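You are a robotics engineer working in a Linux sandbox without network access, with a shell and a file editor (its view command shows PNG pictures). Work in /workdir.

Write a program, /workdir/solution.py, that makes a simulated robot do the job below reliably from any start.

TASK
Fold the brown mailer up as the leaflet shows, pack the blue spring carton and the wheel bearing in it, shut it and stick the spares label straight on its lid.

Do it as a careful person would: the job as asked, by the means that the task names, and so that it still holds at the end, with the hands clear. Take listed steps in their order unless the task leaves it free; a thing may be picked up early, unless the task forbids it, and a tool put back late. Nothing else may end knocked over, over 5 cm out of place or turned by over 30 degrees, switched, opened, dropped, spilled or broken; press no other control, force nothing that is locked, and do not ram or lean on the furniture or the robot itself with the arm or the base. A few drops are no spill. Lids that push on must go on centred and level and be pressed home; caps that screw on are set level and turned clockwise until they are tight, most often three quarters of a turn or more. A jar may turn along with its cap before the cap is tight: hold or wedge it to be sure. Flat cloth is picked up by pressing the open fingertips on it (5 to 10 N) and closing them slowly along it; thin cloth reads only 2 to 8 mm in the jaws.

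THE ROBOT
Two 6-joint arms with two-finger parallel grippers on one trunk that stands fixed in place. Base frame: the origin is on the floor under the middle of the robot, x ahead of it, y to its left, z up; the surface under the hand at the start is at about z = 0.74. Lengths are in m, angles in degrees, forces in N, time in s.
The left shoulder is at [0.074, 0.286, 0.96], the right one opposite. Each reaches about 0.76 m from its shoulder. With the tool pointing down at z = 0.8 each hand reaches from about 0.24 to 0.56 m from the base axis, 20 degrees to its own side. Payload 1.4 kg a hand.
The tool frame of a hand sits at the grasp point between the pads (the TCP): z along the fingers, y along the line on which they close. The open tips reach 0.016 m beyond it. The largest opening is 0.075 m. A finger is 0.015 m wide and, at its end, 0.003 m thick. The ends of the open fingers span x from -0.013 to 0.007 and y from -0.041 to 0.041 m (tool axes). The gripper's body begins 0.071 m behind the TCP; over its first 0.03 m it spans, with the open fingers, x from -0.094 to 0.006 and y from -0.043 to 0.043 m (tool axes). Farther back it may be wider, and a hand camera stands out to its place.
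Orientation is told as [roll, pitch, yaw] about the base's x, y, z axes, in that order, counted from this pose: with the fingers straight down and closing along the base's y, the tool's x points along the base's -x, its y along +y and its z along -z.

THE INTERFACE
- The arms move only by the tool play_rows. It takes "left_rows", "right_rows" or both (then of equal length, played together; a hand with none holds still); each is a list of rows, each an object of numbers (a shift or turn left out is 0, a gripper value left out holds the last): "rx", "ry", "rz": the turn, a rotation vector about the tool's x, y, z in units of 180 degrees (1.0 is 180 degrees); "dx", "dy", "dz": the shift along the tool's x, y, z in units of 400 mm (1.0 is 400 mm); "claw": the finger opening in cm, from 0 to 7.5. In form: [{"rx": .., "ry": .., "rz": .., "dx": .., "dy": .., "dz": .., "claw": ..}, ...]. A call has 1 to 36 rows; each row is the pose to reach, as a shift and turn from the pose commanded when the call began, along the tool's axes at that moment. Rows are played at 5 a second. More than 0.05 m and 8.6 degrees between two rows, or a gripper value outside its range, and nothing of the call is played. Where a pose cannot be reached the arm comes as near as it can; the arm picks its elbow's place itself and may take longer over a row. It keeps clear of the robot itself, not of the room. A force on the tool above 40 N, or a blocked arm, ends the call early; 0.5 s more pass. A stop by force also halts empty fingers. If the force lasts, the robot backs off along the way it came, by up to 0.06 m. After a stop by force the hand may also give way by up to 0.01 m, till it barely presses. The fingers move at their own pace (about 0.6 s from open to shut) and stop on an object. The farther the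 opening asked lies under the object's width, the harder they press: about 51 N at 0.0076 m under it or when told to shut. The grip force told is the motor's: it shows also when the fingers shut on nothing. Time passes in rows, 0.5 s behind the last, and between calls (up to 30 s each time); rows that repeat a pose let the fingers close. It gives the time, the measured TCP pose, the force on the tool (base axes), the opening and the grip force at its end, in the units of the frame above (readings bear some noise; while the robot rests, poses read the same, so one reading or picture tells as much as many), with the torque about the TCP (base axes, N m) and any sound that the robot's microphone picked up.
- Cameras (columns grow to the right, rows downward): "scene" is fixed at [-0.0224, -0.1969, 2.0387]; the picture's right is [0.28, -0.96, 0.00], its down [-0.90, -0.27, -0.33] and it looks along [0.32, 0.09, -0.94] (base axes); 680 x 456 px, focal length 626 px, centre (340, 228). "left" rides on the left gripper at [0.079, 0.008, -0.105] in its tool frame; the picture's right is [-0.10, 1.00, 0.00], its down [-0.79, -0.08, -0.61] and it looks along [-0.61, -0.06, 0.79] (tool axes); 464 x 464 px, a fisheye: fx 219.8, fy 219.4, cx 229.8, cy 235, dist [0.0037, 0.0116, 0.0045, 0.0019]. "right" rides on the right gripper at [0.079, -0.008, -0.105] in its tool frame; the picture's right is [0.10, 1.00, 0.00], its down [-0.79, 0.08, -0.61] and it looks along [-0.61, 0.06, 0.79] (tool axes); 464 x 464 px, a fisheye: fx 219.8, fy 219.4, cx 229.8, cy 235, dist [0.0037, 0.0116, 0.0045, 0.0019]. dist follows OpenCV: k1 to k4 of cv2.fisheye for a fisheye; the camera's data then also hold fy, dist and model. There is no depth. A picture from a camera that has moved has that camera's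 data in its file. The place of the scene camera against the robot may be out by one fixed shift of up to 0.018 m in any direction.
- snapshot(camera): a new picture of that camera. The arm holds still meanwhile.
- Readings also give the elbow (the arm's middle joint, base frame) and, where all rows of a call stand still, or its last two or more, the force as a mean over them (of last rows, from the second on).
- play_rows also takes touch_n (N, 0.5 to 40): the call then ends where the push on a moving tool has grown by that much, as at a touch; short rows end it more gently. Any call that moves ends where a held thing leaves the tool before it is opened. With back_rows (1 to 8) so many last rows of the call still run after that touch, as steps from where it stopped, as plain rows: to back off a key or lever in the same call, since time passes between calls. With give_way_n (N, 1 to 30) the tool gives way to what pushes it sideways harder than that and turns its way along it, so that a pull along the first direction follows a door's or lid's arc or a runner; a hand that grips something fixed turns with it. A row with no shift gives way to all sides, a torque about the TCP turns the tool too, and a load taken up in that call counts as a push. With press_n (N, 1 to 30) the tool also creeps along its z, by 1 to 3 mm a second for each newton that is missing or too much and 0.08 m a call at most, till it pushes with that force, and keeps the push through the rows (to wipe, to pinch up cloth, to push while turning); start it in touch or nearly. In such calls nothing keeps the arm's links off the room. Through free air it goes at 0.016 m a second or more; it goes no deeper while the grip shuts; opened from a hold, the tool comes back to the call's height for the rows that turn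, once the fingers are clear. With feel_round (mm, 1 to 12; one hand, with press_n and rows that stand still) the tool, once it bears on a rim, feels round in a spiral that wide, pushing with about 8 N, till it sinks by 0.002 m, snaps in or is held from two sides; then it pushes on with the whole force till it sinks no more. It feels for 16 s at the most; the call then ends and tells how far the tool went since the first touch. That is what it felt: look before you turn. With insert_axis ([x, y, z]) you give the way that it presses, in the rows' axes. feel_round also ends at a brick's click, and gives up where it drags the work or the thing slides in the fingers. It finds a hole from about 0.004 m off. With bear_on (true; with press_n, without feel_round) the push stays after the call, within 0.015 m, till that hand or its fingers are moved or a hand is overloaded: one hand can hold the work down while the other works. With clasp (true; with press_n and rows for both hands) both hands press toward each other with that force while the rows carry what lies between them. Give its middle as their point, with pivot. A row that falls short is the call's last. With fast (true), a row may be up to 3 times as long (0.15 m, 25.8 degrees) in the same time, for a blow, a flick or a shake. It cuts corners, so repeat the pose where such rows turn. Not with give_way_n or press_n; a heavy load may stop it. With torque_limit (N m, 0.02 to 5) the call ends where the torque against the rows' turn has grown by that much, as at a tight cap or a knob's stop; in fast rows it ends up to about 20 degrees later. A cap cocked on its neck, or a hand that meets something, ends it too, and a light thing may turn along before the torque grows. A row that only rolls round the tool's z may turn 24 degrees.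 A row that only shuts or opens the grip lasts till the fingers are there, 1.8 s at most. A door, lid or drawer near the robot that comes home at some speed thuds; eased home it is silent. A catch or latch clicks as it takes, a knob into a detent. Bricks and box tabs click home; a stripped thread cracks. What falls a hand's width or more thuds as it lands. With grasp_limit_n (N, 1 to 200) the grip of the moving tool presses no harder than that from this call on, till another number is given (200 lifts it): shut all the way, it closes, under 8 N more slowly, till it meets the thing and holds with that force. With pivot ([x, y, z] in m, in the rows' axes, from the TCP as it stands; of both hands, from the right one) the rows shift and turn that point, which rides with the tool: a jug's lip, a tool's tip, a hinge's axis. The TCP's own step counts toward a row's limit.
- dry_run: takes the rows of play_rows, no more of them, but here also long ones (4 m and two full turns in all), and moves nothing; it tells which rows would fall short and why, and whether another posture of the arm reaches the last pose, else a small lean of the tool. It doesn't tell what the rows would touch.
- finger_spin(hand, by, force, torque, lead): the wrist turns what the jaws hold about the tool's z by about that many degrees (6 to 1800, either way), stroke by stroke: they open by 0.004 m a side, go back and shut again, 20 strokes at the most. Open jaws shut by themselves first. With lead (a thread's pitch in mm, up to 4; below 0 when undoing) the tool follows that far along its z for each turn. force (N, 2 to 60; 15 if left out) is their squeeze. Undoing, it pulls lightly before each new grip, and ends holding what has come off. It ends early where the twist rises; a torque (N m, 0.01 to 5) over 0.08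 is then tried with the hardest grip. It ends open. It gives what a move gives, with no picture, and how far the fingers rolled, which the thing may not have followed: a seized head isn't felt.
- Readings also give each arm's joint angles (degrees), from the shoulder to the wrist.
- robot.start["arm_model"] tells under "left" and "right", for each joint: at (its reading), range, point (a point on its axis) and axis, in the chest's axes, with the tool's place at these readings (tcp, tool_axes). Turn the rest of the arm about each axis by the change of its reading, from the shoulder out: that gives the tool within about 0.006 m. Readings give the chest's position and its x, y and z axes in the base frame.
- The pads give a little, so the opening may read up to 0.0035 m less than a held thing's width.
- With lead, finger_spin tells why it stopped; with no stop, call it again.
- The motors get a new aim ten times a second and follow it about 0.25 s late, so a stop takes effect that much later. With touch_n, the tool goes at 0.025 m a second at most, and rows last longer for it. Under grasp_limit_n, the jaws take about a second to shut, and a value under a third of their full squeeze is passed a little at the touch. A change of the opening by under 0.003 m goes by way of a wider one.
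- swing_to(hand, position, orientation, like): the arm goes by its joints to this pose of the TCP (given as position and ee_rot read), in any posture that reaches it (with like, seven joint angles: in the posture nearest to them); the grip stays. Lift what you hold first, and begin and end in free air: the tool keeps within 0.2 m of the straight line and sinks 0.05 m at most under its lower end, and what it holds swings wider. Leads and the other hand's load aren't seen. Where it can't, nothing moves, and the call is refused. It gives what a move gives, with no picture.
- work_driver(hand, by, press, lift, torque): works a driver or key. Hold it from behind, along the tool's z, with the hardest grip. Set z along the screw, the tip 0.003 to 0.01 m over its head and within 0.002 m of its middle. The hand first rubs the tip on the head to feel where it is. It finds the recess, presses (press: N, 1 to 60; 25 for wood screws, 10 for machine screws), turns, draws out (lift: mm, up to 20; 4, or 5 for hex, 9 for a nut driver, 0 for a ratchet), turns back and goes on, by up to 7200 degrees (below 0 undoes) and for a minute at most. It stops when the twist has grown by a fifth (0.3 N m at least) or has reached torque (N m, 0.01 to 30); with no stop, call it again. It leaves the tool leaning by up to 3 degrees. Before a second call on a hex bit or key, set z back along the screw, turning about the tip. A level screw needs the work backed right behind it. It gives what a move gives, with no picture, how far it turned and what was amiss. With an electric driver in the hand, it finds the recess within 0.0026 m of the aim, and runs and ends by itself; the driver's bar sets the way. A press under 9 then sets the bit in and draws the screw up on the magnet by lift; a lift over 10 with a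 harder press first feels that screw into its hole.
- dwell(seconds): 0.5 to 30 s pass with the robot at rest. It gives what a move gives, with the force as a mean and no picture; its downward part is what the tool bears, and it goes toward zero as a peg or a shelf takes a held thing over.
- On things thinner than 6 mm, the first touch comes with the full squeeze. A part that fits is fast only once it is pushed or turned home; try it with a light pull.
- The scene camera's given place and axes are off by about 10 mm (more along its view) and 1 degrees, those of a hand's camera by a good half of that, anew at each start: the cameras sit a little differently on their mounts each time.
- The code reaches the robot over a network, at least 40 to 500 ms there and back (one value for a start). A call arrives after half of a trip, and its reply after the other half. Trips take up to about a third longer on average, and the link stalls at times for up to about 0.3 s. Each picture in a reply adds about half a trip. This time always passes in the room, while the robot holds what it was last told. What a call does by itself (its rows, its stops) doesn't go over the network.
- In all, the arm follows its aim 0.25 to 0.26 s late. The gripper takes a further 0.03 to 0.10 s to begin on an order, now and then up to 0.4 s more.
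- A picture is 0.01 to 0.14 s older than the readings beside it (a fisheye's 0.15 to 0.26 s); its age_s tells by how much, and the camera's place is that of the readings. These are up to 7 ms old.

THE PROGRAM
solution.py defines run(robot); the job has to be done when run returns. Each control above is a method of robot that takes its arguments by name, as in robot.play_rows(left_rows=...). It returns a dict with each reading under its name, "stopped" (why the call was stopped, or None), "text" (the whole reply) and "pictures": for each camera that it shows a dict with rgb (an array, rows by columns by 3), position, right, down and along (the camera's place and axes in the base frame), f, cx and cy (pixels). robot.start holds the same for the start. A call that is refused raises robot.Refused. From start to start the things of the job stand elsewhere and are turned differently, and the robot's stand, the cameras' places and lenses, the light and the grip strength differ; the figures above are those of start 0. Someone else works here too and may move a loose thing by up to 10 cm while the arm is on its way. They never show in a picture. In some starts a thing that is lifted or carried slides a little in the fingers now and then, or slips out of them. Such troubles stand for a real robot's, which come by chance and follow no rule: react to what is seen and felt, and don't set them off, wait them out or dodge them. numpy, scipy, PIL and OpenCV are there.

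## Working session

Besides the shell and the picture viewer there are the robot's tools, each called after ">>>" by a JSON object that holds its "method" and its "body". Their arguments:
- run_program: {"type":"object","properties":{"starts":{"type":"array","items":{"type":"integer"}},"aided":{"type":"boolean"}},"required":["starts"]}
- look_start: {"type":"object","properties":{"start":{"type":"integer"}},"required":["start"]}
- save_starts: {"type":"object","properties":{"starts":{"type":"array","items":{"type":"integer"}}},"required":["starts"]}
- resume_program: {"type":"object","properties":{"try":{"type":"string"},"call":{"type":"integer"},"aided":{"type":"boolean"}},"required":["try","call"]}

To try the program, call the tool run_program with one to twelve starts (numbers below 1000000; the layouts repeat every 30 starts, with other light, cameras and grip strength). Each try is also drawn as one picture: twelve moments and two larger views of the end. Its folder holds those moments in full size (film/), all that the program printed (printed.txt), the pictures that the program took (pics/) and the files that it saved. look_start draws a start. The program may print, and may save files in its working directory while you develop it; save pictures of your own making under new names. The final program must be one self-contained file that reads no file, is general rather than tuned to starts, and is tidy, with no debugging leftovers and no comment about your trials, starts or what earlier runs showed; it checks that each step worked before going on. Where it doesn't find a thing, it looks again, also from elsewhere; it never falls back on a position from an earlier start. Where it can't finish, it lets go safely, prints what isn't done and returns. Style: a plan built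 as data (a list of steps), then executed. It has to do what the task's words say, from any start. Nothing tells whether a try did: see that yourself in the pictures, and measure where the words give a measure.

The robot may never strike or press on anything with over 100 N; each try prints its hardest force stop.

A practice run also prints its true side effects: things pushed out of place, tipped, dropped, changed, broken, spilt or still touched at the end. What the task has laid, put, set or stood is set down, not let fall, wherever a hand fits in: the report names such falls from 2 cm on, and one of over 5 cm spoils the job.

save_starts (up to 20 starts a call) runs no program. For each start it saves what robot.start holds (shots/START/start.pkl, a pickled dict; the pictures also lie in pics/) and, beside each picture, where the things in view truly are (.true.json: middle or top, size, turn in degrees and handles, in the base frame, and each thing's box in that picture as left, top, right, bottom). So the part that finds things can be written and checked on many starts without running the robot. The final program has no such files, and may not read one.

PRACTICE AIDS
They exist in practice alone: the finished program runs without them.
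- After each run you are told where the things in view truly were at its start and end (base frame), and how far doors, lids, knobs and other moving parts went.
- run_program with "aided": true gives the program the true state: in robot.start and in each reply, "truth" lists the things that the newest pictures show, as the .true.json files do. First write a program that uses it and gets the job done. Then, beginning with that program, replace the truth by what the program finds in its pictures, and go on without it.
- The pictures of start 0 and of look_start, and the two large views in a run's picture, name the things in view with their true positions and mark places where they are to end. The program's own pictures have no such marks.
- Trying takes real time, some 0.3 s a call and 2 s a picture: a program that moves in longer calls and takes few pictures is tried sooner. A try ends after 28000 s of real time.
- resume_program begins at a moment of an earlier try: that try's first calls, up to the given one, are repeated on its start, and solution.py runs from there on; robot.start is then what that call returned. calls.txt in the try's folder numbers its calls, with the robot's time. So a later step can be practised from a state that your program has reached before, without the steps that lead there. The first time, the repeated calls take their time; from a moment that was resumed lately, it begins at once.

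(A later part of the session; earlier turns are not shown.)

```bash
cd /workdir && cat src/moves.py
```

```text
# ------------------------------------------------------------- working the card

SURPRISE = 45.0


class Fail(Exception):
    """A step can't be done."""


def need(thing, trouble):
    if thing is None:
        raise Fail(trouble)
    return thing


class Hands(Rig):
    """The moves that the steps of the job are made of."""

    def choose(self, options, judge, enough=0.025, least=0.002):
        """The first option with room enough, else the one with the most; None if none has any."""
        best, most = None, (least, "none")
        for option in options:
            room = judge(option, most[0])
            if room[0] > most[0]:
                best, most = option, room
            if room[0] >= enough:
                break
        self.chosen = most
        return best

    @staticmethod
    def worst(least, *tests):
        """The least room of several tests, taken in turn till one falls below least."""
        out = (1.0, "")
        for test in tests:
            out = min(out, test())
            if out[0] < least:
                break
        return out

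    @contextmanager
    def without(self, *names):
        """Leave these things out of account for a while."""
        things = self.things
        self.things = {name: thing for name, thing in things.items() if name not in names}
        try:
            yield
        finally:
            self.things = things

    def balls_at(self, side, spot, gap=0.003):
        return self.balls(side, self.world.readings_for(side, spot.pose), spot.claw or gap, self.command(side, spot))

    def fits(self, boxes, folds=None):
        """The least distance of the mailer, at these places, from the other things."""
        rims = np.vstack([BLANK.rim(self.world.supposing(box, folds or {}))[::2] for box in boxes])
        return min([(trunk_distance(rims).min(), "trunk")] + [(b.distance(rims).min(), b.name) for b in self.things.values()])

    def on_table(self, points):
        """How far points lie inside the table's near and left edges."""
        return ((points - self.things["wall"].pose[:3, 3])[..., :2] * (1, -1)).min(-1)

    def pick_up_way(self, box, name, sides, enough=0.025, least=0.002):
        """The stance in which a hand can pick up a flat flap, if there is one."""
        def judge(stance, least):
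            spots = Site(box, stance).pick_up_path()
            tip = Site(box, stance).spot(LENGTH[name] + 6, 0).pose[:3, 3]
            return min(self.margin(stance.side, spots, None, least), (2 * self.on_table(tip), "table's edge"))

        alongs = (35, -35, 60, -60) if name == "front wall" else (0,)
        return self.choose(self.stances(name, (-15, -25, -5), alongs, sides), judge, enough, least)

    def site(self, stance):
        return Site(self.world.box(), stance)

    def stances(self, name, pitches, alongs=(0,), sides=SIDES):
        return [Stance(s, name, f, p, a) for p, a, s, f in product(pitches, alongs, sides, (1, -1))]

    def look(self, camera):
        """Take a picture and fit the mailer and the arm to it."""
        shot = self.shoot(camera)
        self.fit(shot)
        return shot

    def fit(self, shot):
        world = self.world
        fit = follow_edges(world, shot)
        if fit.share < 0.8 or fit.surprise > SURPRISE:
            x = world.moved(locate(shot, mailer_looks(world), world.box(), 0.13, 40, 2).pose)
            fits = [follow_edges(w, shot, x, 10) for w in (world, world.loosened(0.05, 15))]
            fit = max([fit, *fits], key=lambda f: (f.count > 25) * f.share - f.surprise / SURPRISE / 10)
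        shot.fit, shot.found = fit, fit.count > 25 and fit.share > 0.6
        if shot.found:
            world.absorb(fit.x, fit.cov)
            shot.pose = world.camera(shot)
        return shot.found

    def inspect(self, camera, *names):
        """Look at the mailer, and take these panels to stand at other angles where that suits the picture clearly better."""
        shot = self.look(camera)
        evidence = shot.evidence("card")

        def gain(angle):
            change = (silhouette(shot, self.world.supposing(None, {name: angle})) - outline) * evidence
            return change.sum() - 0.5 * np.abs(change).sum()

        for name in names:
            outline = silhouette(shot, self.world.panels())
            best = max((a for a in range(0, 106, 7) if abs(a - self.world.fold(name)) > 10), key=gain)
            if gain(best) > (25 if camera == "scene" else 150):
                self.world.put_fold(name, best, 8)
                self.fit(shot)
        return shot

    def expect(self, folds, spread):
        for name, angle in folds.items():
            self.world.put_fold(name, angle, spread)

    def go(self, side, spot, rest=2):
        if not self.travel(side, spot, rest):
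            raise Fail(f"the {side} hand can't get to its place")

    def arrive(self, side, place, thing=None):
        """Go to a spot that is given against the mailer or another thing, and see from there that it hasn't moved."""
        spot = place()
        self.go(side, spot)
        if thing is None:
            self.find_mailer(side)
        elif not self.see(thing, self.look(side)):
            raise Fail(f"the {thing} isn't where it was")
        if np.greater(apart(place().pose, spot.pose), (0.028, 15)).any() or apart(self.tool(side), spot.pose)[0] > 0.045:
            raise Fail(f"the {thing or 'mailer'} has moved")

    def park(self, side):
        if apart(self.tool(side), parking(side))[0] > 0.05:
            self.go(side, Spot(parking(side)), 0)

    def shifted(self, side, up=0.0, back=0.0, claw=None):
        """The hand's present pose, raised and drawn back along its fingers (mm)."""
        tool = self.tool(side)
        return Spot(frame(None, (up * UP - back * tool[:3, 2]) / 1000) @ tool, claw=None if claw is None else claw / 1000)

    def insist(self, side, spots, *args, **options):
        """A move through which the card may spring from between the fingers, which stops a call."""
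        for spot in spots:
            self.move(side, [spot], *args, **options) or self.move(side, [spot], *args, **options)

    def holds_card(self, side):
        return 0.001 < self.gap(side) < 0.005

    def holds_wall(self, side):
        return 0.005 < self.gap(side) < 0.014

    def prise(self, stance, roll):
        """Pinch a flat flap's edge against a finger pressed on its crease, and tilt it up a little."""
        side = stance.side
        self.arrive(side, lambda: self.site(stance).prising(14, -3.5, 74, claw=74))
        site = self.site(stance)
        if self.move(side, [site.prising(0, -3.5, 74), site.prising(0, -3.5, 74, 21)], 0.006, 2.5):
            self.move(side, [site.prising(0, -3.5, 70, 21, 0)], rest=4, grasp_limit_n=16)
            for angle in (8, roll):
                if self.gap(side) > 0.04:
                    self.move(side, [site.prising(0, angle, self.gap(side) * 1000, 22.5 - 0.19 * angle)], 0.012, 5, 0)
        self.move(side, [self.shifted(side, 3, 0, 74), self.shifted(side, 3, 12), self.shifted(side, 10, 30)], 0.015, 4)
        self.world.loosen_box(0.004, 1.5)
        self.expect({stance.name: max(5.0, self.world.fold(stance.name))}, 4)

    def scoop(self, stance):
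        """Slide the lower finger under a prised flap's edge, shut, and turn the flap up."""
        side = stance.side
        self.arrive(side, lambda: self.site(stance).scooping(-14, 14))
        self.move(side, [self.site(stance).scooping(-8, 4.5)], 0.004, 2.5)
        self.look(side)
        site, radius = self.site(stance), LENGTH[stance.name] - 11
        self.move(side, [site.scooping(8, 4, 1), site.scooping(14, 4.5, 1)], 0.004, 2.5)
        self.move(side, [site.spot(radius * 0.83, radius * 0.6, SCOOP_LEAN, claw=0)], rest=4, grasp_limit_n=200)
        if self.holds_card(side):
            self.move(side, [site.on(a, radius, 4) for a in steps(LOWEST, 72, 10)], 0.015)
            self.expect({stance.name: 30}, 8)
        self.move(side, [site.on(42, radius, 1), site.on(42, radius, claw=36), site.on(42, 75)], 0.015)
        self.world.loosen_box(0.008, 2.5)

    def grasp(self, stance):
        """Take a raised flap deep between the fingers."""
        side = stance.side
        self.arrive(side, lambda: self.site(stance).on(max(LOWEST, self.world.fold(stance.name)), 74, claw=SCOOP_GAP, folds={}))
        site, angle = self.site(stance), max(LOWEST, self.world.fold(stance.name))
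        self.move(side, [site.on(angle, 70, folds={}), site.on(angle, folds={})], 0.012)
        self.move(side, [site.on(angle, claw=0)], rest=4, grasp_limit_n=200)
        if not self.holds_card(side):
            raise Fail(f"the {side} hand missed the {stance.name}")
        self.holder, self.held_box = stance, site.box
        return site, angle

    def bend(self, site, first, last, press=4.0):
        return self.move(site.stance.side, [site.on(a, press=press) for a in steps(first, last, 10)], 0.015, rest=2)

    def release(self, site, angle):
        self.move(site.stance.side, [site.on(angle, DEEP + 2, claw=36), site.on(angle, 76)], 0.012)
        self.holder = None

    def handle_now(self, stance, lowest, back=0.0, claw=None):
        """The spot that takes the tuck flap where it stands on the lid, the fingers being turned up at least so far."""
        wall, lid, flap = map(self.world.fold, ("back wall", "lid", "tuck flap"))
        return handle(self.world.box(), stance, wall, lag=max(flap, lowest - wall - lid), lid=lid, back=back, claw=claw, flap=flap)

    def seize(self, stance, lowest):
        """Take the tuck flap on the lifted lid."""
        side = stance.side
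        self.arrive(side, lambda: self.handle_now(stance, lowest, 55, 50))
        self.move(side, [self.handle_now(stance, lowest, 45), self.handle_now(stance, lowest)], 0.012)
        self.move(side, [self.handle_now(stance, lowest, claw=0)], rest=4, grasp_limit_n=200)
        if not self.holds_card(side):
            raise Fail(f"the {side} hand missed the tuck flap")
        self.holder, self.held_box = stance, self.world.box()

    def take_handle(self, stance):
        """Take the tuck flap and hold the back wall upright by it."""
        self.seize(stance, 105)
        first = self.handle_now(stance, 105)
        first.force = -5 * UP
        self.move(stance.side, [first], rest=1)
        self.world.loosen_box(0.006, 1.5)
        self.expect({"back wall": UPRIGHT, "lid": 0, "tuck flap": stance.lag}, 3)

    def take_wall(self, stance):
        """Take the mailer by a finished side wall."""
        side = stance.side
        self.arrive(side, lambda: astride(self.world.box(), stance, 58, claw=40))
        box = self.world.box()
        self.move(side, [astride(box, stance, 50), astride(box, stance)], 0.012)
        self.move(side, [astride(box, stance, claw=0)], rest=7, grasp_limit_n=20)
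        if not self.holds_wall(side):
            raise Fail(f"the {side} hand missed the side wall")
        self.holder, self.held_box = stance, box
        self.world.loosen_box(0.002, 1)

    def hold(self, stance):
        """See to it that the mailer is held down by this hand and panel."""
        if self.holder and self.holder[:2] != stance[:2]:
            self.let_go()
        if not self.holder:
            self.park(other(stance.side))
            {"tuck flap": self.take_handle, "front wall": self.grasp}.get(stance.name, self.take_wall)(stance)
            self.steady()

    def steady(self):
        """Press the held mailer down, see where it has come to lie, and bring its wall upright there."""
        self.hold_down()
        self.find_mailer()
        slid = carry(inverse(self.held_box), self.world.box()[:3, 3])[1]
        if abs(slid) > 0.002 and self.holder.name == "tuck flap":
            self.held_box = self.held_box @ frame(None, (0, slid, 0))
            self.hold_down()

    def hold_down(self, press=6.0, wall=UPRIGHT):
        self.move(self.holder.side, [holding(self.held_box, self.holder, press, wall)], 0.012, 5, 2)
        if press:
            self.check_hold()

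    def check_hold(self):
        if self.gap(self.holder.side) < 0.001:
            raise Fail("the mailer has slipped from the fingers")

    def let_go(self):
        side, stance = self.holder.side, self.holder
        self.hold_down(0)
        if stance.name == "front wall":
            self.release(Site(self.held_box, stance), UPRIGHT)
        elif stance.name != "tuck flap":
            self.move(side, [astride(self.held_box, stance, 2, claw=36), astride(self.held_box, stance, 58)], 0.012)
        else:
            self.move(side, [handle(self.held_box, stance, claw=56, back=3), handle(self.held_box, stance, back=55)], 0.012)
            self.expect({"back wall": 84, "lid": 2, "tuck flap": stance.lag - 4}, 5)
        self.holder = None
        self.world.loosen_box(0.002, 1)

    def back_off(self, side):
        """Open a hand that holds the mailer, draw it out of whatever it is in, and park it."""
        if apart(self.tool(side), parking(side))[0] > 0.05:
            if self.gap(side) > 0.001 and self.reply[side + "_gripper_force"] > 2:
                self.insist(side, [self.shifted(side), self.shifted(side, claw=min(self.gap(side) * 1000 + 25, 74))], 0.012, rest=3)
            self.insist(side, [self.shifted(side, 8, 45)], 0.015, grasp_limit_n=200)
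            if not self.travel(side, Spot(parking(side)), 0):
                self.move(side, [self.shifted(side, 80)], 0.02)
                self.park(side)

    def shift_box(self, goal):
        """The holding hand slides the mailer to another place."""
        motion = goal @ inverse(self.world.box())
        if np.greater(apart(goal, self.world.box()), (0.008, 3)).any():
            start, self.held_box = self.held_box, motion @ self.held_box
            way = [raised(blend(start, self.held_box, s), 2) for s in np.linspace(0, 1, 5)]
            self.move(self.holder.side, [holding(b, self.holder) for b in way + [self.held_box]], 0.015, 5)
            self.world.put_box(*goal[:2, 3], heading(goal), 0.007, 3)
            self.steady()

    def sweep_path(self, box, name, stick, last, folds=None):
        return [sweeping(self.world, box, name, stick, a, 26 * (a == 0), folds=folds) for a in steps(0, last, 42)]

    def sweep(self, side, name, stick, last, push, nudges=0):
        """Push an ear or a wing round with the shut fingers, far enough for it to stay square."""
        def spot(angle, off=0.0, force=0.0):
            return sweeping(self.world, self.world.box(), name, stick, angle, off, force)

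        self.arrive(side, lambda: spot(self.world.fold(name), 26))
        first = self.world.fold(name)
        self.move(side, [spot(first, 16), spot(first, 2)], 0.012)
        self.move(side, [spot(a, 0, push) for a in steps(first, 120, 12)], 0.012, 5, 0)
        self.move(side, [spot(a, 0, push) for a in steps(120, last, 12)[1:]], 0.012, 5, 0 if nudges else 12)
        self.trace(side, [spot(last, 0, push)] * nudges)
        self.move(side, [spot(a) for a in steps(last, 80, 14)] + [spot(80, 8)], 0.02, rest=0)
        self.move(side, [self.shifted(side, 30, 25)], 0.02)
        self.expect({name: settled(last)}, 5)
        self.world.loosen_box(0.003, 1.5)
        self.inspect(side, name)
```

```bash
cd /workdir && cat src/job.py src/plan.py
```

```text
# ----------------------------------------------------------- folding the tray

SIDE_PLACES = {"right": [(x, y, yaw) for y in (0.16, 0.18, 0.13, 0.2) for x in (0.42, 0.4, 0.44) for yaw in (-90, -84, -97)],
               "left": [(x, y, yaw) for y in (0.04, 0.07, 0.01, 0.1) for x in (0.42, 0.44, 0.4) for yaw in (-88, -82, -95)]}
HOLDS = {"right": Stance("left", "tuck flap", -1, 30, 35, 45), "left": Stance("right", "right outer wall", -1, -38, -20)}
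FRONT_HOLDS = [Stance("left", "front wall", -1, pitch, along) for along in (-55, -35) for pitch in (-35, -25, -45)]
TILT_SPINS = (0, 14, 26)
BACK_WAYS = [(Stance("left", "tuck flap", 1, pitch, along), slant) for along in (-30, -15, 0) for pitch in (-38, -33)
             for slant in ((0, -32, 40), (10, -36, 40))]
TILT, HAND_OVER, WALL_BEND, EAR_BEND = 48.0, 95.0, 148.0, 167.0


def arc_lag(wall):
    return float(np.interp(wall, (0, 40, HAND_OVER, WALL_BEND), (LOWEST, 20, 4, 0)))


class Tray(Opening):
    """Standing the four walls up and locking them."""

    def stands(self, name, least):
        return self.world.fold(name) >= least

    def pick_up(self, name, *sides):
        """Raise a flat flap far enough for the fingers to take it."""
        stance = need(self.pick_up_way(self.world.box(), name, sides), f"no hand can get at the {name}")
        self.park(other(stance.side))
        for attempt in range(4):
            if self.stands(name, 7.5):
                self.scoop(stance)
            else:
                self.prise(stance, 17 + 2 * attempt)
            self.inspect(stance.side, name)
            if self.stands(name, RAISED):
                return

    def drag(self):
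        """Draw the blank to its station by the tuck flap."""
        stance, path = need(self.drag_way(self.world.box(), self.station), "the tuck flap is out of reach")
        self.park("right")
        site, _ = self.grasp(stance)
        there = Site(self.station, stance)
        self.move("left", [Site(raised(p, 3), stance).on(50) for p in (site.box, *path)] + [there.on(80), there.on(45)], 0.015, 5)
        self.world.put_box(*self.station[:2, 3], heading(self.station), 0.008, 3)
        self.release(there, 45)
        self.expect({stance.name: 38}, 4)
        self.find_mailer("left")

    def front_way(self, box, least=0.002):
        def judge(stance, least):
            return self.margin(stance.side, Site(box, stance).bend_path(LOWEST, WALL_BEND), None, least)

        return self.choose(self.stances("front wall", (-25, -15, -32), (0, 30, -30)), judge, 0.018, least)

    def front_margin(self, box, least):
        """The room for what is left to do on the front wall, with the mailer at this place."""
        room = (1.0, "")
        if not self.stands("front wall", 82):
            self.front_way(box, least)
            room = self.chosen
        if not self.stands("front wall", RAISED):
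            self.pick_up_way(box, "front wall", SIDES, 0.015, least)
            room = min(room, self.chosen)
        return room

    def raise_front(self):
        """Bend the front wall far over and wait, so that it springs back to upright."""
        stance = need(self.front_way(self.world.box()), "no hand can get at the front wall")
        self.park(other(stance.side))
        site, angle = self.grasp(stance)
        self.bend(site, angle, WALL_BEND)
        self.dwell(30)
        self.bend(site, WALL_BEND, UPRIGHT, 1)
        self.release(site, UPRIGHT)
        self.expect({"front wall": UPRIGHT, "left front ear": -8, "right front ear": -8}, 4)
        self.world.loosen_box(0.004, 1.5)
        self.park(stance.side)
        self.inspect("scene", "front wall")

    def back_way(self, box, least=0.002):
        return self.choose(BACK_WAYS, lambda way, least: self.back_margin(box, *way, least), 0.015, least), self.chosen

    def back_margin(self, box, stance, slant, least):
        """The room for swinging the back wall up, with the mailer at this place."""
        state = {"front wall": UPRIGHT}
        swing = [Site(box, stance).on(LOWEST, 74)] + [handle(box, stance, a, lag=arc_lag(a)) for a in steps(0, WALL_BEND, 37)]
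        finger = assuming([floor_finger(box, *slant, 3, 9), floor_finger(box, *slant, 75)],
                          {**state, "back wall": HAND_OVER - 5, "lid": 7, "tuck flap": 5})
        return self.worst(least, lambda: self.margin("left", assuming(swing, state), None, least), lambda: self.margin(
            "right", finger, self.balls_at("left", handle(box, stance, HAND_OVER, lag=arc_lag(HAND_OVER))), least))

    def raise_back(self):
        """Swing the lid over by its tuck flap, while the other hand keeps the floor down at first."""
        def arc(wall, along=0.0, across=0.0):
            cos, sin = cos_sin(wall)
            return handle(self.held_box, stance, wall, (along * cos - across * sin, along * sin + across * cos), arc_lag(wall))

        def finger(height, press=0.0):
            return floor_finger(self.world.box(), *slant, height, press)

        stance, slant = need(self.back_way(self.world.box())[0], "there is no room to raise the back wall")
        self.park("right")
        if self.stands("back wall", 12):
            self.seize(stance, LOWEST)
        else:
            self.bend(*self.grasp(stance), LOWEST, 1)
        first = max(self.world.fold("back wall"), 0)
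        self.go("right", finger(75))
        self.look("right")
        self.move("right", [finger(16)], 0.015)
        self.look("right")
        self.move("right", [finger(3), finger(3, 9)], 0.005, 2.5)
        self.move("left", [arc(a, 1.5, 1.5) for a in steps(first, HAND_OVER - 8, 6)] + [arc(HAND_OVER, -7, 1.8)], 0.015, rest=2)
        self.check_hold()
        self.expect({"back wall": HAND_OVER - 5, "lid": 7, "tuck flap": 5}, 4)
        self.move("right", [finger(3), finger(16), finger(75)], 0.02, rest=0)
        self.park("right")
        self.move("left", [arc(a, np.interp(a, (100, WALL_BEND), (-6, -1.5)), 1.4) for a in steps(HAND_OVER + 4, WALL_BEND, 6)], 0.015)
        self.check_hold()
        self.dwell(30)
        self.leave_back_wall()

    def leave_back_wall(self):
        """Let the back wall come upright, bend the tuck flap to where it is handy, and let go."""
        box, stance = self.held_box, self.holder
        self.move("left", [handle(box, stance, a, (0, -1.5), np.interp(a, (86, WALL_BEND), (20, 0))) for a in steps(WALL_BEND, 86, 6)], 0.02)
        self.move("left", [handle(box, stance, 86, (0, -7), lag) for lag in (20, 35, 50, 68)], 0.012, rest=4)
        self.move("left", [handle(box, stance, 85, (0, -7), 42), handle(box, stance, 85, lag=42)], 0.015)
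        self.move("left", [self.shifted("left", 0, 0, 36), self.shifted("left", 0, 45)], 0.012)
        self.holder = None
        self.expect({"back wall": 81, "lid": 2, "tuck flap": 33, "left back ear": -1, "right back ear": -1}, 5)
        self.world.loosen_box(0.005, 2)
        self.park("left")
        self.inspect("scene", "back wall")

    def side_margin(self, side, box, least):
        """The room for the work on one side, with the mailer at this place."""
        stance, ears = HOLDS[side], {f"{side} front ear": 88, f"{side} back ear": 88}
        state = {"back wall": UPRIGHT, "lid": 0, "tuck flap": 45}
        mate = self.balls_at(stance.side, holding(box, stance))
        return self.worst(
            least, lambda: self.fits([box]), lambda: self.margin(stance.side, [holding(box, stance, 6)], None, least),
            lambda: max(self.tilt_margin(side, box, spin, least) for spin in TILT_SPINS),
            lambda: self.margin(side, self.sweep_path(box, f"{side} back ear", STICKS["back ear"][0], EAR_BEND, state), mate, least),
            lambda: self.margin(side, self.sweep_path(box, f"{side} front ear", STICKS["front ear"][0], EAR_BEND, state), None, least),
            lambda: self.margin(side, assuming(Roll(box, side).outline(), {**state, **ears}), mate, least))

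    def tilt_margin(self, side, box, spin, least):
        box = box @ frame(turn(UP, -SIGN[side] * spin))
        spots = assuming([holding(tipped(box, side, TILT), HOLDS[side])], {f"{side} outer wall": TILT})
        return min(self.fits([box]), self.margin(HOLDS[side].side, spots, None, least))

    def front_hold(self, goal):
        """How the left hand can take the front wall, slide the mailer to the goal and hold it there."""
        def judge(stance, least):
            spots = [Site(box, stance).on(UPRIGHT, 74, claw=SCOOP_GAP), holding(box, stance, 6), holding(blend(box, goal, 0.5), stance)]
            return self.margin("left", spots + [holding(goal, stance, 9)], None, least)

        box = self.world.box()
        return need(self.choose(FRONT_HOLDS, judge, 0.008, -0.004), "the left hand can't get at the front wall")

    def present(self, side):
        """Slide the mailer to where the hands can work on one of its sides."""
        goal = need(self.choose([placed(*p) for p in SIDE_PLACES[side]], lambda box, least: self.side_margin(side, box, least), 0.0105, 0),
                    f"there is no room to fold the {side} side")
        self.hold(self.front_hold(goal) if side == "right" else HOLDS[side])
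        self.shift_box(goal)
        self.places[side] = goal

    def fold_ear(self, side, end):
        if (side, end) == ("right", "front"):
            self.hold(self.front_hold(self.world.box()))
            self.hold_down(9)
        else:
            self.hold(HOLDS[side])
        self.sweep(side, f"{side} {end} ear", STICKS[f"{end} ear"][0], EAR_BEND, 1.4)

    def crease_side(self, side):
        """Tip the mailer over onto a side flap, which then stays raised enough for a finger."""
        self.hold(HOLDS[side])
        self.park(side)
        stance, box = self.holder, self.held_box
        spin = self.choose(TILT_SPINS, lambda spin, least: self.tilt_margin(side, box, spin, least), 0.012, -1)
        turned = box @ frame(turn(UP, -SIGN[side] * spin))
        spots = [holding(box, stance), holding(turned, stance)] + [holding(tipped(turned, side, a), stance) for a in steps(0, TILT, 10)]
        for spot in spots[2:]:
            spot.force = -2.5 * UP
        self.move(stance.side, spots, 0.02, rest=6)
        self.move(stance.side, spots[::-1], 0.02, rest=0)
        self.expect({f"{side} outer wall": settled(TILT - 5)}, 6)
        self.world.loosen_box(0.005, 2)
        self.steady()

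    def roll_side(self, side):
        """Stand a side wall up, roll it over the ears and pinch it till its tabs catch in the floor."""
        self.hold(HOLDS[side])
        self.hold_down(7, 86)
        self.clicks = 0
        roll = self.straddle_side(side) if self.curl(side) > 45 else self.lift_side(side)
        self.insist(side, roll.down(), 0.01, 4, rest=1)
        caught = any(self.pinch_side(side, roll) for _ in range(3))
        self.insist(side, roll.leaving(), 0.015, rest=0, grasp_limit_n=200)
        self.expect(dict(zip(roll.names, (90, 81, 98, 90, 90) if caught else (52, 57, 49, 90, 90))), 2 if caught else 10)
        self.look(side)

    def curl(self, side):
        return self.world.fold(f"{side} wall top") + self.world.fold(f"{side} inner wall")

    def is_rolled(self, side):
        return self.stands(f"{side} outer wall", 80) and self.curl(side) > 160

    def lift_side(self, side):
        """Push a straight side flap upright from below, then bend its upper half over with the upper finger."""
        name = f"{side} outer wall"
        self.arrive(side, lambda: Roll(self.world.box(), side).under(self.world.fold(name), self.world.fold(name), 152, 0))
        roll, flap = Roll(self.world.box(), side), self.world.fold(name)
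        if flap < 10:
            raise Fail(f"the {name} lies too flat")
        low = max(flap - 9, 4)
        self.move(side, [roll.under(low, flap, 142, 0), roll.under(low, flap, 118, 0), roll.under(flap + 10, flap)], 0.012)
        self.move(side, [roll.under(a, flap) for a in steps(flap + 10, 70, 12)], 0.012)
        self.move(side, roll.opening(), 0.012, rest=2)
        self.hold_down(7, 91)
        self.insist(side, roll.over(), 0.01, rest=1)
        return roll

    def straddle_side(self, side):
        """Take a side flap that has sprung open again between the open fingers, and push it upright."""
        name = f"{side} outer wall"
        self.arrive(side, lambda: Roll(self.world.box(), side).behind(self.world.fold(name), 55))
        roll = Roll(self.world.box(), side)
        self.hold_down(7, 91)
        self.insist(side, [roll.behind(a) for a in steps(self.world.fold(name), 80, 12)] + roll.over()[-1:], 0.01, rest=1)
        return roll

    def pinch_side(self, side, roll):
        """Pinch a rolled wall flat and ease off; tells whether it stays so without pushing the fingers apart."""
        self.insist(side, roll.shutting()[:-1], 0.01, grasp_limit_n=45)
        self.insist(side, roll.shutting()[-1:], 0.01, rest=9)
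        self.insist(side, [roll.seating(0)], 0.003, rest=4, grasp_limit_n=6)
        if self.gap(side) > 0.0115:
            return False
        self.insist(side, [roll.seating(17)], 0.01, rest=4)
        return self.reply[side + "_gripper_force"] < 0.7

    def latch_side(self, side):
        """Press on top of a rolled wall till both its tabs have clicked home."""
        self.hold(HOLDS[side])
        roll = Roll(self.world.box(), side)
        if apart(self.tool(side), roll.topping(20).pose)[0] > 0.06:
            self.arrive(side, lambda: Roll(self.world.box(), side).topping(30))
            roll = Roll(self.world.box(), side)
        self.move(side, [roll.topping(20), roll.topping(12)], 0.02, rest=3)
        for press in (7, 12):
            self.move(side, [roll.topping(0), roll.topping(0, press)], 0.005, rest=3)
            if self.clicks >= 2:
                self.finished.add(side)
                break
        self.move(side, [roll.topping(0), roll.topping(30)], 0.015)


# -------------------------------------------------------------------- the plan

Step = namedtuple("Step", "words action check")
TRIES = 5

ASIDE = [Step(f"get the {name} out of the way", (Job.put_aside, name), (Job.is_aside, name)) for name in ITEMS]
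PRESENT = Step("bring the mailer to where it can be shut", (Job.present_for_packing,), (Job.is_at, "packing"))


def side_stage(side):
    return [Step(f"bring the {side} side within reach", (Job.present, side), (Job.is_at, side)),
            *(Step(f"fold the {side} {end} ear in", (Job.fold_ear, side, end), (Job.stands, f"{side} {end} ear", 75))
              for end in ("front", "back")),
            Step(f"crease the {side} side", (Job.crease_side, side), (Job.stands, f"{side} outer wall", 12)),
            Step(f"roll the {side} wall over the ears", (Job.roll_side, side), (Job.is_rolled, side)),
            Step(f"click the {side} wall's tabs home", (Job.latch_side, side), (Job.is_finished, side))]


# Each stage is a list of steps. After a mishap its steps are gone through again, and those whose check holds are skipped.
PLAN = [
    [Step("find the things", (Job.survey,), (Job.has_station,))],
    [*ASIDE,
     Step("push the blank within reach", (Job.push_blank,), (Job.within_reach,)),
     Step("pick the tuck flap up", (Job.pick_up, "tuck flap", "left"), (Job.has_handle,)),
     Step("draw the blank to where there is room", (Job.drag,), (Job.is_at_station,)),
     Step("pick the front wall up", (Job.pick_up, "front wall", *SIDES), (Job.stands, "front wall", RAISED)),
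     Step("stand the front wall up", (Job.raise_front,), (Job.stands, "front wall", 80)),
     Step("stand the back wall up", (Job.raise_back,), (Job.stands, "back wall", 73))],
    [*ASIDE, *side_stage("right")],
    side_stage("left"),
    [PRESENT,
     *(Step(f"pack the {name}", (Job.pack, name), (Job.is_packed, name)) for name in ITEMS),
     Step("see that both lie in the mailer", (Job.inspect_contents,), (Job.is_finished, "carton"))],
    [PRESENT,
     Step("fold the lid's left wing in", (Job.fold_wing, "left"), (Job.stands, "left lid wing", 84)),
     Step("bend the tuck flap", (Job.bend_flap,), (Job.stands, "tuck flap", 42)),
     Step("fold the lid's right wing in", (Job.fold_wing, "right"), (Job.stands, "right lid wing", 84))],
    [Step("shut the lid", (Job.shut,), (Job.stands, "lid", 84))],
    [Step("take the label", (Job.take_label,), (Job.has_label,)),
     Step("stick the label on the lid", (Job.stick_label,), (Job.is_finished, "label")),
     Step("see that the label sits straight", (Job.inspect_label,), (Job.is_finished, "inspection"))],
]


def perform(job, step):
    """Do a step unless it is done; once more if it didn't take."""
    (action, *arguments), (check, *conditions) = step.action, step.check
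    for _ in range(2):
        if check(job, *conditions):
            return
        print(step.words)
        action(job, *arguments)
    if not check(job, *conditions):
        raise Fail("it didn't take")


def complete(job, stage):
    """Work through a stage, beginning anew after a mishap; gives the steps that are left undone."""
    left = stage
    for attempt in range(TRIES):
        try:
            if attempt:
                job.recover()
            for number, step in enumerate(stage):
                left = stage[number:]
                perform(job, step)
            return []
        except (Fail, job.robot.Refused) as trouble:
            print(f"Trouble while trying to {left[0].words}: {trouble}")
    return left


def execute(job, plan):
    for number, stage in enumerate(plan):
        left = complete(job, stage)
        if left:
            with suppress(Fail, job.robot.Refused):
                job.clear_hands()
            print("Not done:", "; ".join(step.words for step in chain(left, *plan[number + 1:])))
            return
    print("The mailer is packed, shut and labelled.")
```

```bash
cd /workdir && cat src/opening.py
```

```text
# ------------------------------------------- finding the things and making room

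# Where each thing is searched for at first: the middle of a region and how far it reaches in x and y.
REGIONS = {"carton": ((0.46, 0.15), (0.32, 0.6)), "bearing": ((0.46, 0.15), (0.32, 0.6)), "feeder": ((0.48, -0.27), (0.27, 0.3)),
           "leaflet": ((0.72, 0.05), (0.2, 0.38))}
LOOKOUTS = [(0.36, 0.1, 0.98, -20, -15), (0.36, 0.36, 0.98, 10, -15), (0.46, 0.14, 1.0, -10, -40), (0.44, 0.44, 1.0, 20, -35)]
STATIONS = sorted(product((0.34, 0.355, 0.37, 0.4, 0.43, 0.46), (0.06, 0.09, 0.12, 0.15, 0.18, 0.21), (-27, -20, -12, -4)),
                  key=lambda p: np.linalg.norm(np.subtract(p, (0.4, 0.14, -18)) * (1, 1, 0.002)))
CARRY_HEIGHT = 35

Load = namedtuple("Load", "name grip origin")


def lookout(side, x, y, z, yaw, pitch, roll=0):
    sign = -SIGN[side]
    return Spot(frame(attitude(sign * yaw, pitch, sign * roll), (x, sign * y, z)))


class Opening(Hands):
    """Looking round, and getting the loose things and the flat blank to where the hands can work."""

    def pictures(self):
        """Pictures from one place after another, for as long as something is searched for."""
        yield self.shoot("scene")
        free = [side for side in SIDES if not self.holder or self.holder.side != side]
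        for side in free:
            self.park(side)
        yield self.shoot("scene")
        for side in free:
            for place in LOOKOUTS:
                if self.travel(side, lookout(side, *place)):
                    yield self.shoot(side)
            self.park(side)

    def see(self, name, shot, anywhere=False):
        """Take a thing's place from a picture, if it shows there."""
        middle, reach = REGIONS[name]
        searches = [(self.things[name].pose, 0.13)] if name in self.things else []
        for pose, reach in searches + [(frame(None, (*middle, TABLE + LOOKS[name].height)), reach)] * anywhere:
            found = locate(shot, LOOKS[name], pose, reach)
            if found.agreement > 0.8 and found.score > 0.45:
                self.things[name] = Block(name, found.pose)
                return True
        return False

    def search(self, name, shots=()):
        if not any(self.see(name, shot, True) for shot in chain(shots, self.pictures())):
            raise Fail(f"the {name} isn't to be seen")

    def search_mailer(self):
        for shot in self.pictures():
            found = locate(shot, mailer_looks(self.world), placed(0.42, 0, 0), (0.22, 0.35), rounds=2)
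            if found.agreement > 0.75:
                self.world.put_box(*found.pose[:2, 3], heading(found.pose), 0.05, 5)
                if self.fit(shot):
                    return
        raise Fail("the mailer isn't to be seen")

    def find_mailer(self, *cameras):
        """Look with one camera after another till one shows the mailer."""
        if not any(self.look(camera).found for camera in (*cameras, "scene")):
            self.search_mailer()

    def survey(self):
        """Fit the arms and the cameras to each other by views of the blank, then find everything else."""
        shots = []
        for side in SIDES:
            self.world.see_fingertips(Shot(self.robot.start["pictures"][side], side, self.world))
            self.park(side)
        self.search_mailer()
        for side in SIDES:
            x, y, _ = carry(self.world.box(), BALANCE)
            for ahead, *rest in ((0, 0.94, -25, -8), (0.02, 0.89, 20, -20, -20)):
                self.go(side, lookout(side, np.clip(x + ahead, 0.34, 0.45), np.clip(0.125 - SIGN[side] * y, 0, 0.3), *rest), 3)
                shots.append(self.look(side))
            self.park(side)
        shots = [self.look("scene"), self.shoot("left"), self.shoot("right"), *shots]
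        for shot in shots:
            shot.pose, shot.white = self.world.camera(shot), self.whites[shot.camera]
        for name in REGIONS:
            self.search(name, shots)
        self.map_table(shots)
        self.station = need(self.choose([placed(*p) for p in STATIONS], self.station_margin, 0.0125), "there is no room to fold")

    def has_station(self):
        return self.station is not None

    def is_finished(self, part):
        return part in self.finished

    def is_at(self, place):
        return place in self.places and np.less(apart(self.world.box(), self.places[place]), (0.025, 9)).all()

    def clear_hands(self):
        """Put a carried item back, let go of the mailer and park the hands."""
        if self.load:
            with suppress(Fail):
                self.put(self.load.origin)
        if self.load:
            below = self.tool("left") @ inverse(self.load.grip)
            self.set_down(frame(turn(UP, heading(below)), (*below[:2, 3], self.load.origin[2, 3])))
        for side in SIDES[::-1] if self.holder and self.holder.side == "left" else SIDES:
            self.back_off(side)
        self.holder = None

    def recover(self):
        self.clear_hands()
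        if self.has_station():
            self.review()

    def review(self):
        """See again where everything is and how the mailer's free panels stand."""
        locked = [name for side in SIDES if side in self.finished for name in side_panels(side)]
        self.world.loosen_box(0.005, 2)
        self.find_mailer()
        shot = self.inspect("scene", *(name for name in BLANK.names[1:] if name not in locked))
        for name in REGIONS:
            if name in self.things:
                self.see(name, shot)
            elif name not in self.finished:
                self.search(name, [shot])

    def map_table(self, shots):
        """Find the table's near left corner, which the room's wall stands beside."""
        def edge(ticks, along, outward, contrast):
            points = spatial(np.add.outer(ticks, along * 1j) * outward)
            rises = np.hstack([shot.rise(points, 0.012 * spatial(np.complex128(outward), 0)) for shot in shots])
            return next((tick for tick, row in zip(ticks, rises) if (row < -contrast).sum() > 10 + (row >= -contrast).sum()), ticks[-1]) + 0.012

        near = -edge(np.arange(-0.4, -0.15, 0.003), np.arange(-0.5, 0.55, 0.01), -1, 0.1)
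        left = edge(np.arange(0.5, 0.8, 0.003), -np.arange(near, 0.8, 0.01), 1j, 0.3)
        self.things["wall"] = Block("wall", placed(near, left, 0))

    def station_margin(self, box, least):
        """The room for raising the front and back walls at this place, once the items are out of the way."""
        with self.without(*ITEMS):
            return self.worst(least, lambda: self.fits([box]), lambda: (self.on_table(box[:3, 3]) - 0.04, "table's edge"),
                              lambda: self.back_way(box, least)[1], lambda: self.front_margin(box, least))

    def is_at_station(self):
        box = self.world.box()
        near = np.less(apart(box, self.station), (0.03, 10)).all()
        return self.world.fold("back wall") >= 12 or (near and self.station_margin(box, 0.002)[0] > 0.002)

    def elbow_room(self, points):
        """How far points on the table are from where the mailer and the hands will be."""
        hand = self.balls_at("left", Site(self.station, Stance("left", "tuck flap", 1, -30, 0)).on(LOWEST, 74, claw=SCOOP_GAP))[0]
        low = hand[:, 2] - RADII < TABLE + 0.04
        taken = np.vstack([carry(box, BLANK.points[::3]) for box in (self.station, placed(*SIDE_PLACES["right"][0]))] + [hand[low]])
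        room = cdist(points[:, :2], taken[:, :2]) - np.r_[np.zeros(len(taken) - low.sum()), RADII[low]]
        inner = np.linalg.norm(points[:, :2] - carry(self.station, BALANCE)[:2], axis=1) - 0.2
        return np.min([room.min(1), inner, points[:, 1] - 0.25], 0)

    def is_aside(self, name):
        return name in self.places and apart(self.things[name].pose, self.places[name])[0] < 0.02

    def grip_for(self, name, pitches, goals=lambda yaw: [], awkward=False):
        """A grip in which the left hand can take an item and bring it to the goals; if need be an awkward one."""
        thing = self.things[name]
        bearing = np.degrees(np.angle(planar(thing.pose[:3, 3] - self.world.chains["left"].points[0])))
        yaws = sorted(range(0, 360, 180 if name == "carton" else 15), key=lambda a: abs(wrap(heading(thing.pose) + a - bearing)))

        def judge(grip, least):
            spots = [Spot(pose @ grip_on(name, *grip), claw=0.074 if pose is thing.pose else ITEMS[name][1], touch=())
                     for pose in (thing.pose, raised(thing.pose, 50), *goals(grip[0]))]
            return self.margin("left", spots, None, least)

        grips = list(product(yaws[:13], pitches))
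        if awkward and name == "carton":
            grips += [(yaw + skew, pitch, short, roll) for roll in (0, 11, -11) for skew in (0, 20, -20) for short in (0, 0.022)
                      for yaw, pitch in grips]
        with self.without(name):
            return self.choose(grips, judge, 0.012)

    def free_place(self, name, grip):
        """A place on the table, out of the way, where the left hand can set an item down and take it again for packing."""
        points = spatial(np.add.outer(np.arange(0.2, 0.75, 0.01), 1j * np.arange(0.2, 0.75, 0.01)).ravel(), TABLE + LOOKS[name].height)
        others = np.min([b.distance(points) for b in self.things.values() if b.name != name], 0)
        blank, shoulder = BLANK.distances(self.world.panels(), points).min(0), self.world.chains["left"].points[0]
        far = np.abs(planar(points - shoulder))
        worth = np.minimum(self.elbow_room(points), 0.11) + np.minimum(others - 0.09, 0) + 0.5 * np.minimum(blank, 0.1)
        worth = np.where((others > 0.05) & (blank > 0.05) & (self.on_table(points) > 0.045), worth - 0.15 * np.abs(far - 0.4), -1)

        def judge(pose, least):
            return self.margin("left", [Spot(pose @ g, claw=0.074, touch=()) for g in (grip, grip_on(name, yaw, PACK_PITCH))], None, least)

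        yaw = heading(grip @ frame(DOWN))
        places = (frame(turn(UP, np.degrees(np.angle(planar(points[k] - shoulder))) + swivel - yaw), points[k])
                  for k in np.argsort(-worth)[:600] if worth[k] > -1 for swivel in (0, -30))
        with self.without(name):
            return need(self.choose(places, judge, 0.02), f"there is no free place for the {name}")

    def take(self, name, grip):
        """Lift an item with the left hand."""
        self.arrive("left", lambda: Spot(raised(self.things[name].pose, 55) @ grip, claw=0.074), name)
        pose = self.things.pop(name).pose
        self.move("left", [Spot(raised(pose, 35) @ grip), Spot(pose @ grip)], 0.008, rest=2)
        self.move("left", [Spot(pose @ grip, claw=0)], rest=5, grasp_limit_n=ITEM_SQUEEZE)
        self.load = Load(name, grip, pose)
        self.move("left", [self.shifted("left", CARRY_HEIGHT)], 0.015)
        self.check_load()

    def bring(self, pose):
        """Carry the held item to a pose, and see there how it sits in the fingers."""
        name, grip, _ = self.load
        arrived = self.travel("left", Spot(pose @ grip))
        self.check_load()
        if not arrived:
            raise Fail(f"the {name} can't be brought to its place")
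        shot = self.look("left")
        found = locate(shot, LOOKS[name], self.tool("left") @ inverse(grip), 0.025, 20)
        if found.agreement > 0.75 and found.score > 0.35:
            self.load = self.load._replace(grip=inverse(found.pose) @ self.tool("left"))

    def check_load(self):
        name = self.load.name
        if abs(self.gap("left") - ITEMS[name][1]) > 0.008:
            self.load = None
            raise Fail(f"the {name} isn't in the hand")

    def set_down(self, pose):
        """Lower the held item onto a place and open the fingers a little."""
        name, grip, _ = self.load
        self.check_load()
        self.move("left", [Spot(raised(pose, 12) @ grip)], 0.015, rest=0)
        self.move("left", [Spot(pose @ grip, force=(0, 0, -2))], 0.005, rest=2)
        self.move("left", [Spot(pose @ grip, claw=ITEMS[name][1] + 0.009)], rest=3, grasp_limit_n=200)
        self.load = None

    def put(self, pose):
        name = self.load.name
        self.bring(raised(pose, CARRY_HEIGHT))
        self.set_down(pose)
        self.move("left", [self.shifted("left", 55)], 0.015)
        self.things[name] = Block(name, pose)
        self.see(name, self.shoot("left"))

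    def put_aside(self, name):
        """Leave an item where it is if it is out of the way and handy there, else move it."""
        place = self.things[name].pose[None, :3, 3]
        if self.elbow_room(place)[0] < 0.025 + ITEMS[name][0] / 2 or self.grip_for(name, (PACK_PITCH,)) is None:
            self.move_aside(name)
        self.places[name] = self.things[name].pose

    def move_aside(self, name):
        grip = need(self.grip_for(name, (-22, PACK_PITCH, -10, -45, 5), awkward=True), f"the left hand can't get at the {name}")
        place = self.free_place(name, grip_on(name, *grip))
        self.park("right")
        self.take(name, grip_on(name, *grip))
        self.put(place)

    def drag_way(self, box, goal):
        """How the left hand can draw the blank to the goal by its tuck flap: its stance and the places on the way."""
        def places(swerve):
            return [frame(None, (swerve * np.sin(np.pi * s), 0, 0)) @ blend(box, goal, s) for s in np.linspace(0, 1, 7)[1:]]

        def judge(way, least):
            stance, path = way
            spots = [Site(box, stance).on(LOWEST, 76), *(Site(p, stance).on(50) for p in (box, *path[1::2])),
                     Site(goal, stance).on(80), Site(goal, stance).on(45, 76)]
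            room = min(self.fits(path[:-1]), (self.on_table(np.array([carry(p, BALANCE) for p in path])).min() - 0.02, "table's edge"))
            return self.worst(least, lambda: (room[0] + 0.008, room[1]), lambda: self.margin("left", spots, None, least))

        paths = [places(swerve) for swerve in (0, -0.03, 0.03, -0.06)]
        return self.choose(product(self.stances("tuck flap", (-25, -15, -35, -42), (0, 35, -35), ("left",)), paths), judge, 0.015)

    def within_reach(self):
        """Whether the left hand can get hold of the tuck flap and draw the blank to its station."""
        box = self.world.box()
        if not self.has_handle() and self.pick_up_way(box, "tuck flap", ("left",), 0.012, 0.01) is None:
            return False
        return self.is_at_station() or self.drag_way(box, self.station) is not None

    def has_handle(self):
        """Whether the tuck flap stands far enough off the table to be taken."""
        return self.world.fold("tuck flap") >= RAISED or self.world.fold("back wall") >= 12

    def next_push(self, plan):
        box, lying = self.world.box(), self.world.panels()[:, 2, 2] > 0.99

        def judge(spots, least):
            sliding_well = all(trails(self.world.chains[side], s, s.force / SLIDE_PRESS + UP) for s in (spots[3], spots[-3]))
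            return self.margin(side, spots[1::2], None, least) if sliding_well else (-1.0, "friction")

        for _, side, stroke, count in plan.options(box)[:150]:
            tips = carry(box, BALANCE + spatial(stroke.tips[:count + 1], 0))
            if lying[stroke.panel] and self.on_table(tips).min() > 0.02:
                attitudes = push_attitudes(self.world.chains[side], tips[count // 2], (0, 30, -30))
                axes = self.choose(attitudes, lambda a, least: judge(stroke.spots(box, a, count), least), 0.02, 0.008)
                if axes is not None:
                    return side, stroke, axes, count
        raise Fail("the blank can't be pushed any nearer")

    def push_blank(self):
        """Push the flat blank by its edge, stroke by stroke, till its tuck flap is within reach."""
        plan = None
        for _ in range(12):
            if self.within_reach():
                return
            plan = plan or PushPlan(self)
            side, stroke, axes, count = self.next_push(plan)
            self.park(other(side))
            self.arrive(side, lambda: stroke.spots(self.world.box(), axes, count)[0])
            box = self.world.box()
            spots = stroke.spots(box, axes, count)
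            if self.move(side, spots[:3], 0.006, rest=0) and self.move(side, spots[3:-2], 0.0105):
                self.move(side, spots[-2:], 0.015, rest=0)
            self.move(side, [self.shifted(side, 70)], rest=2)
            goal = stroke.after(box, count)
            self.world.put_box(*goal[:2, 3], heading(goal), 0.025, 10)
            self.find_mailer(side)
```

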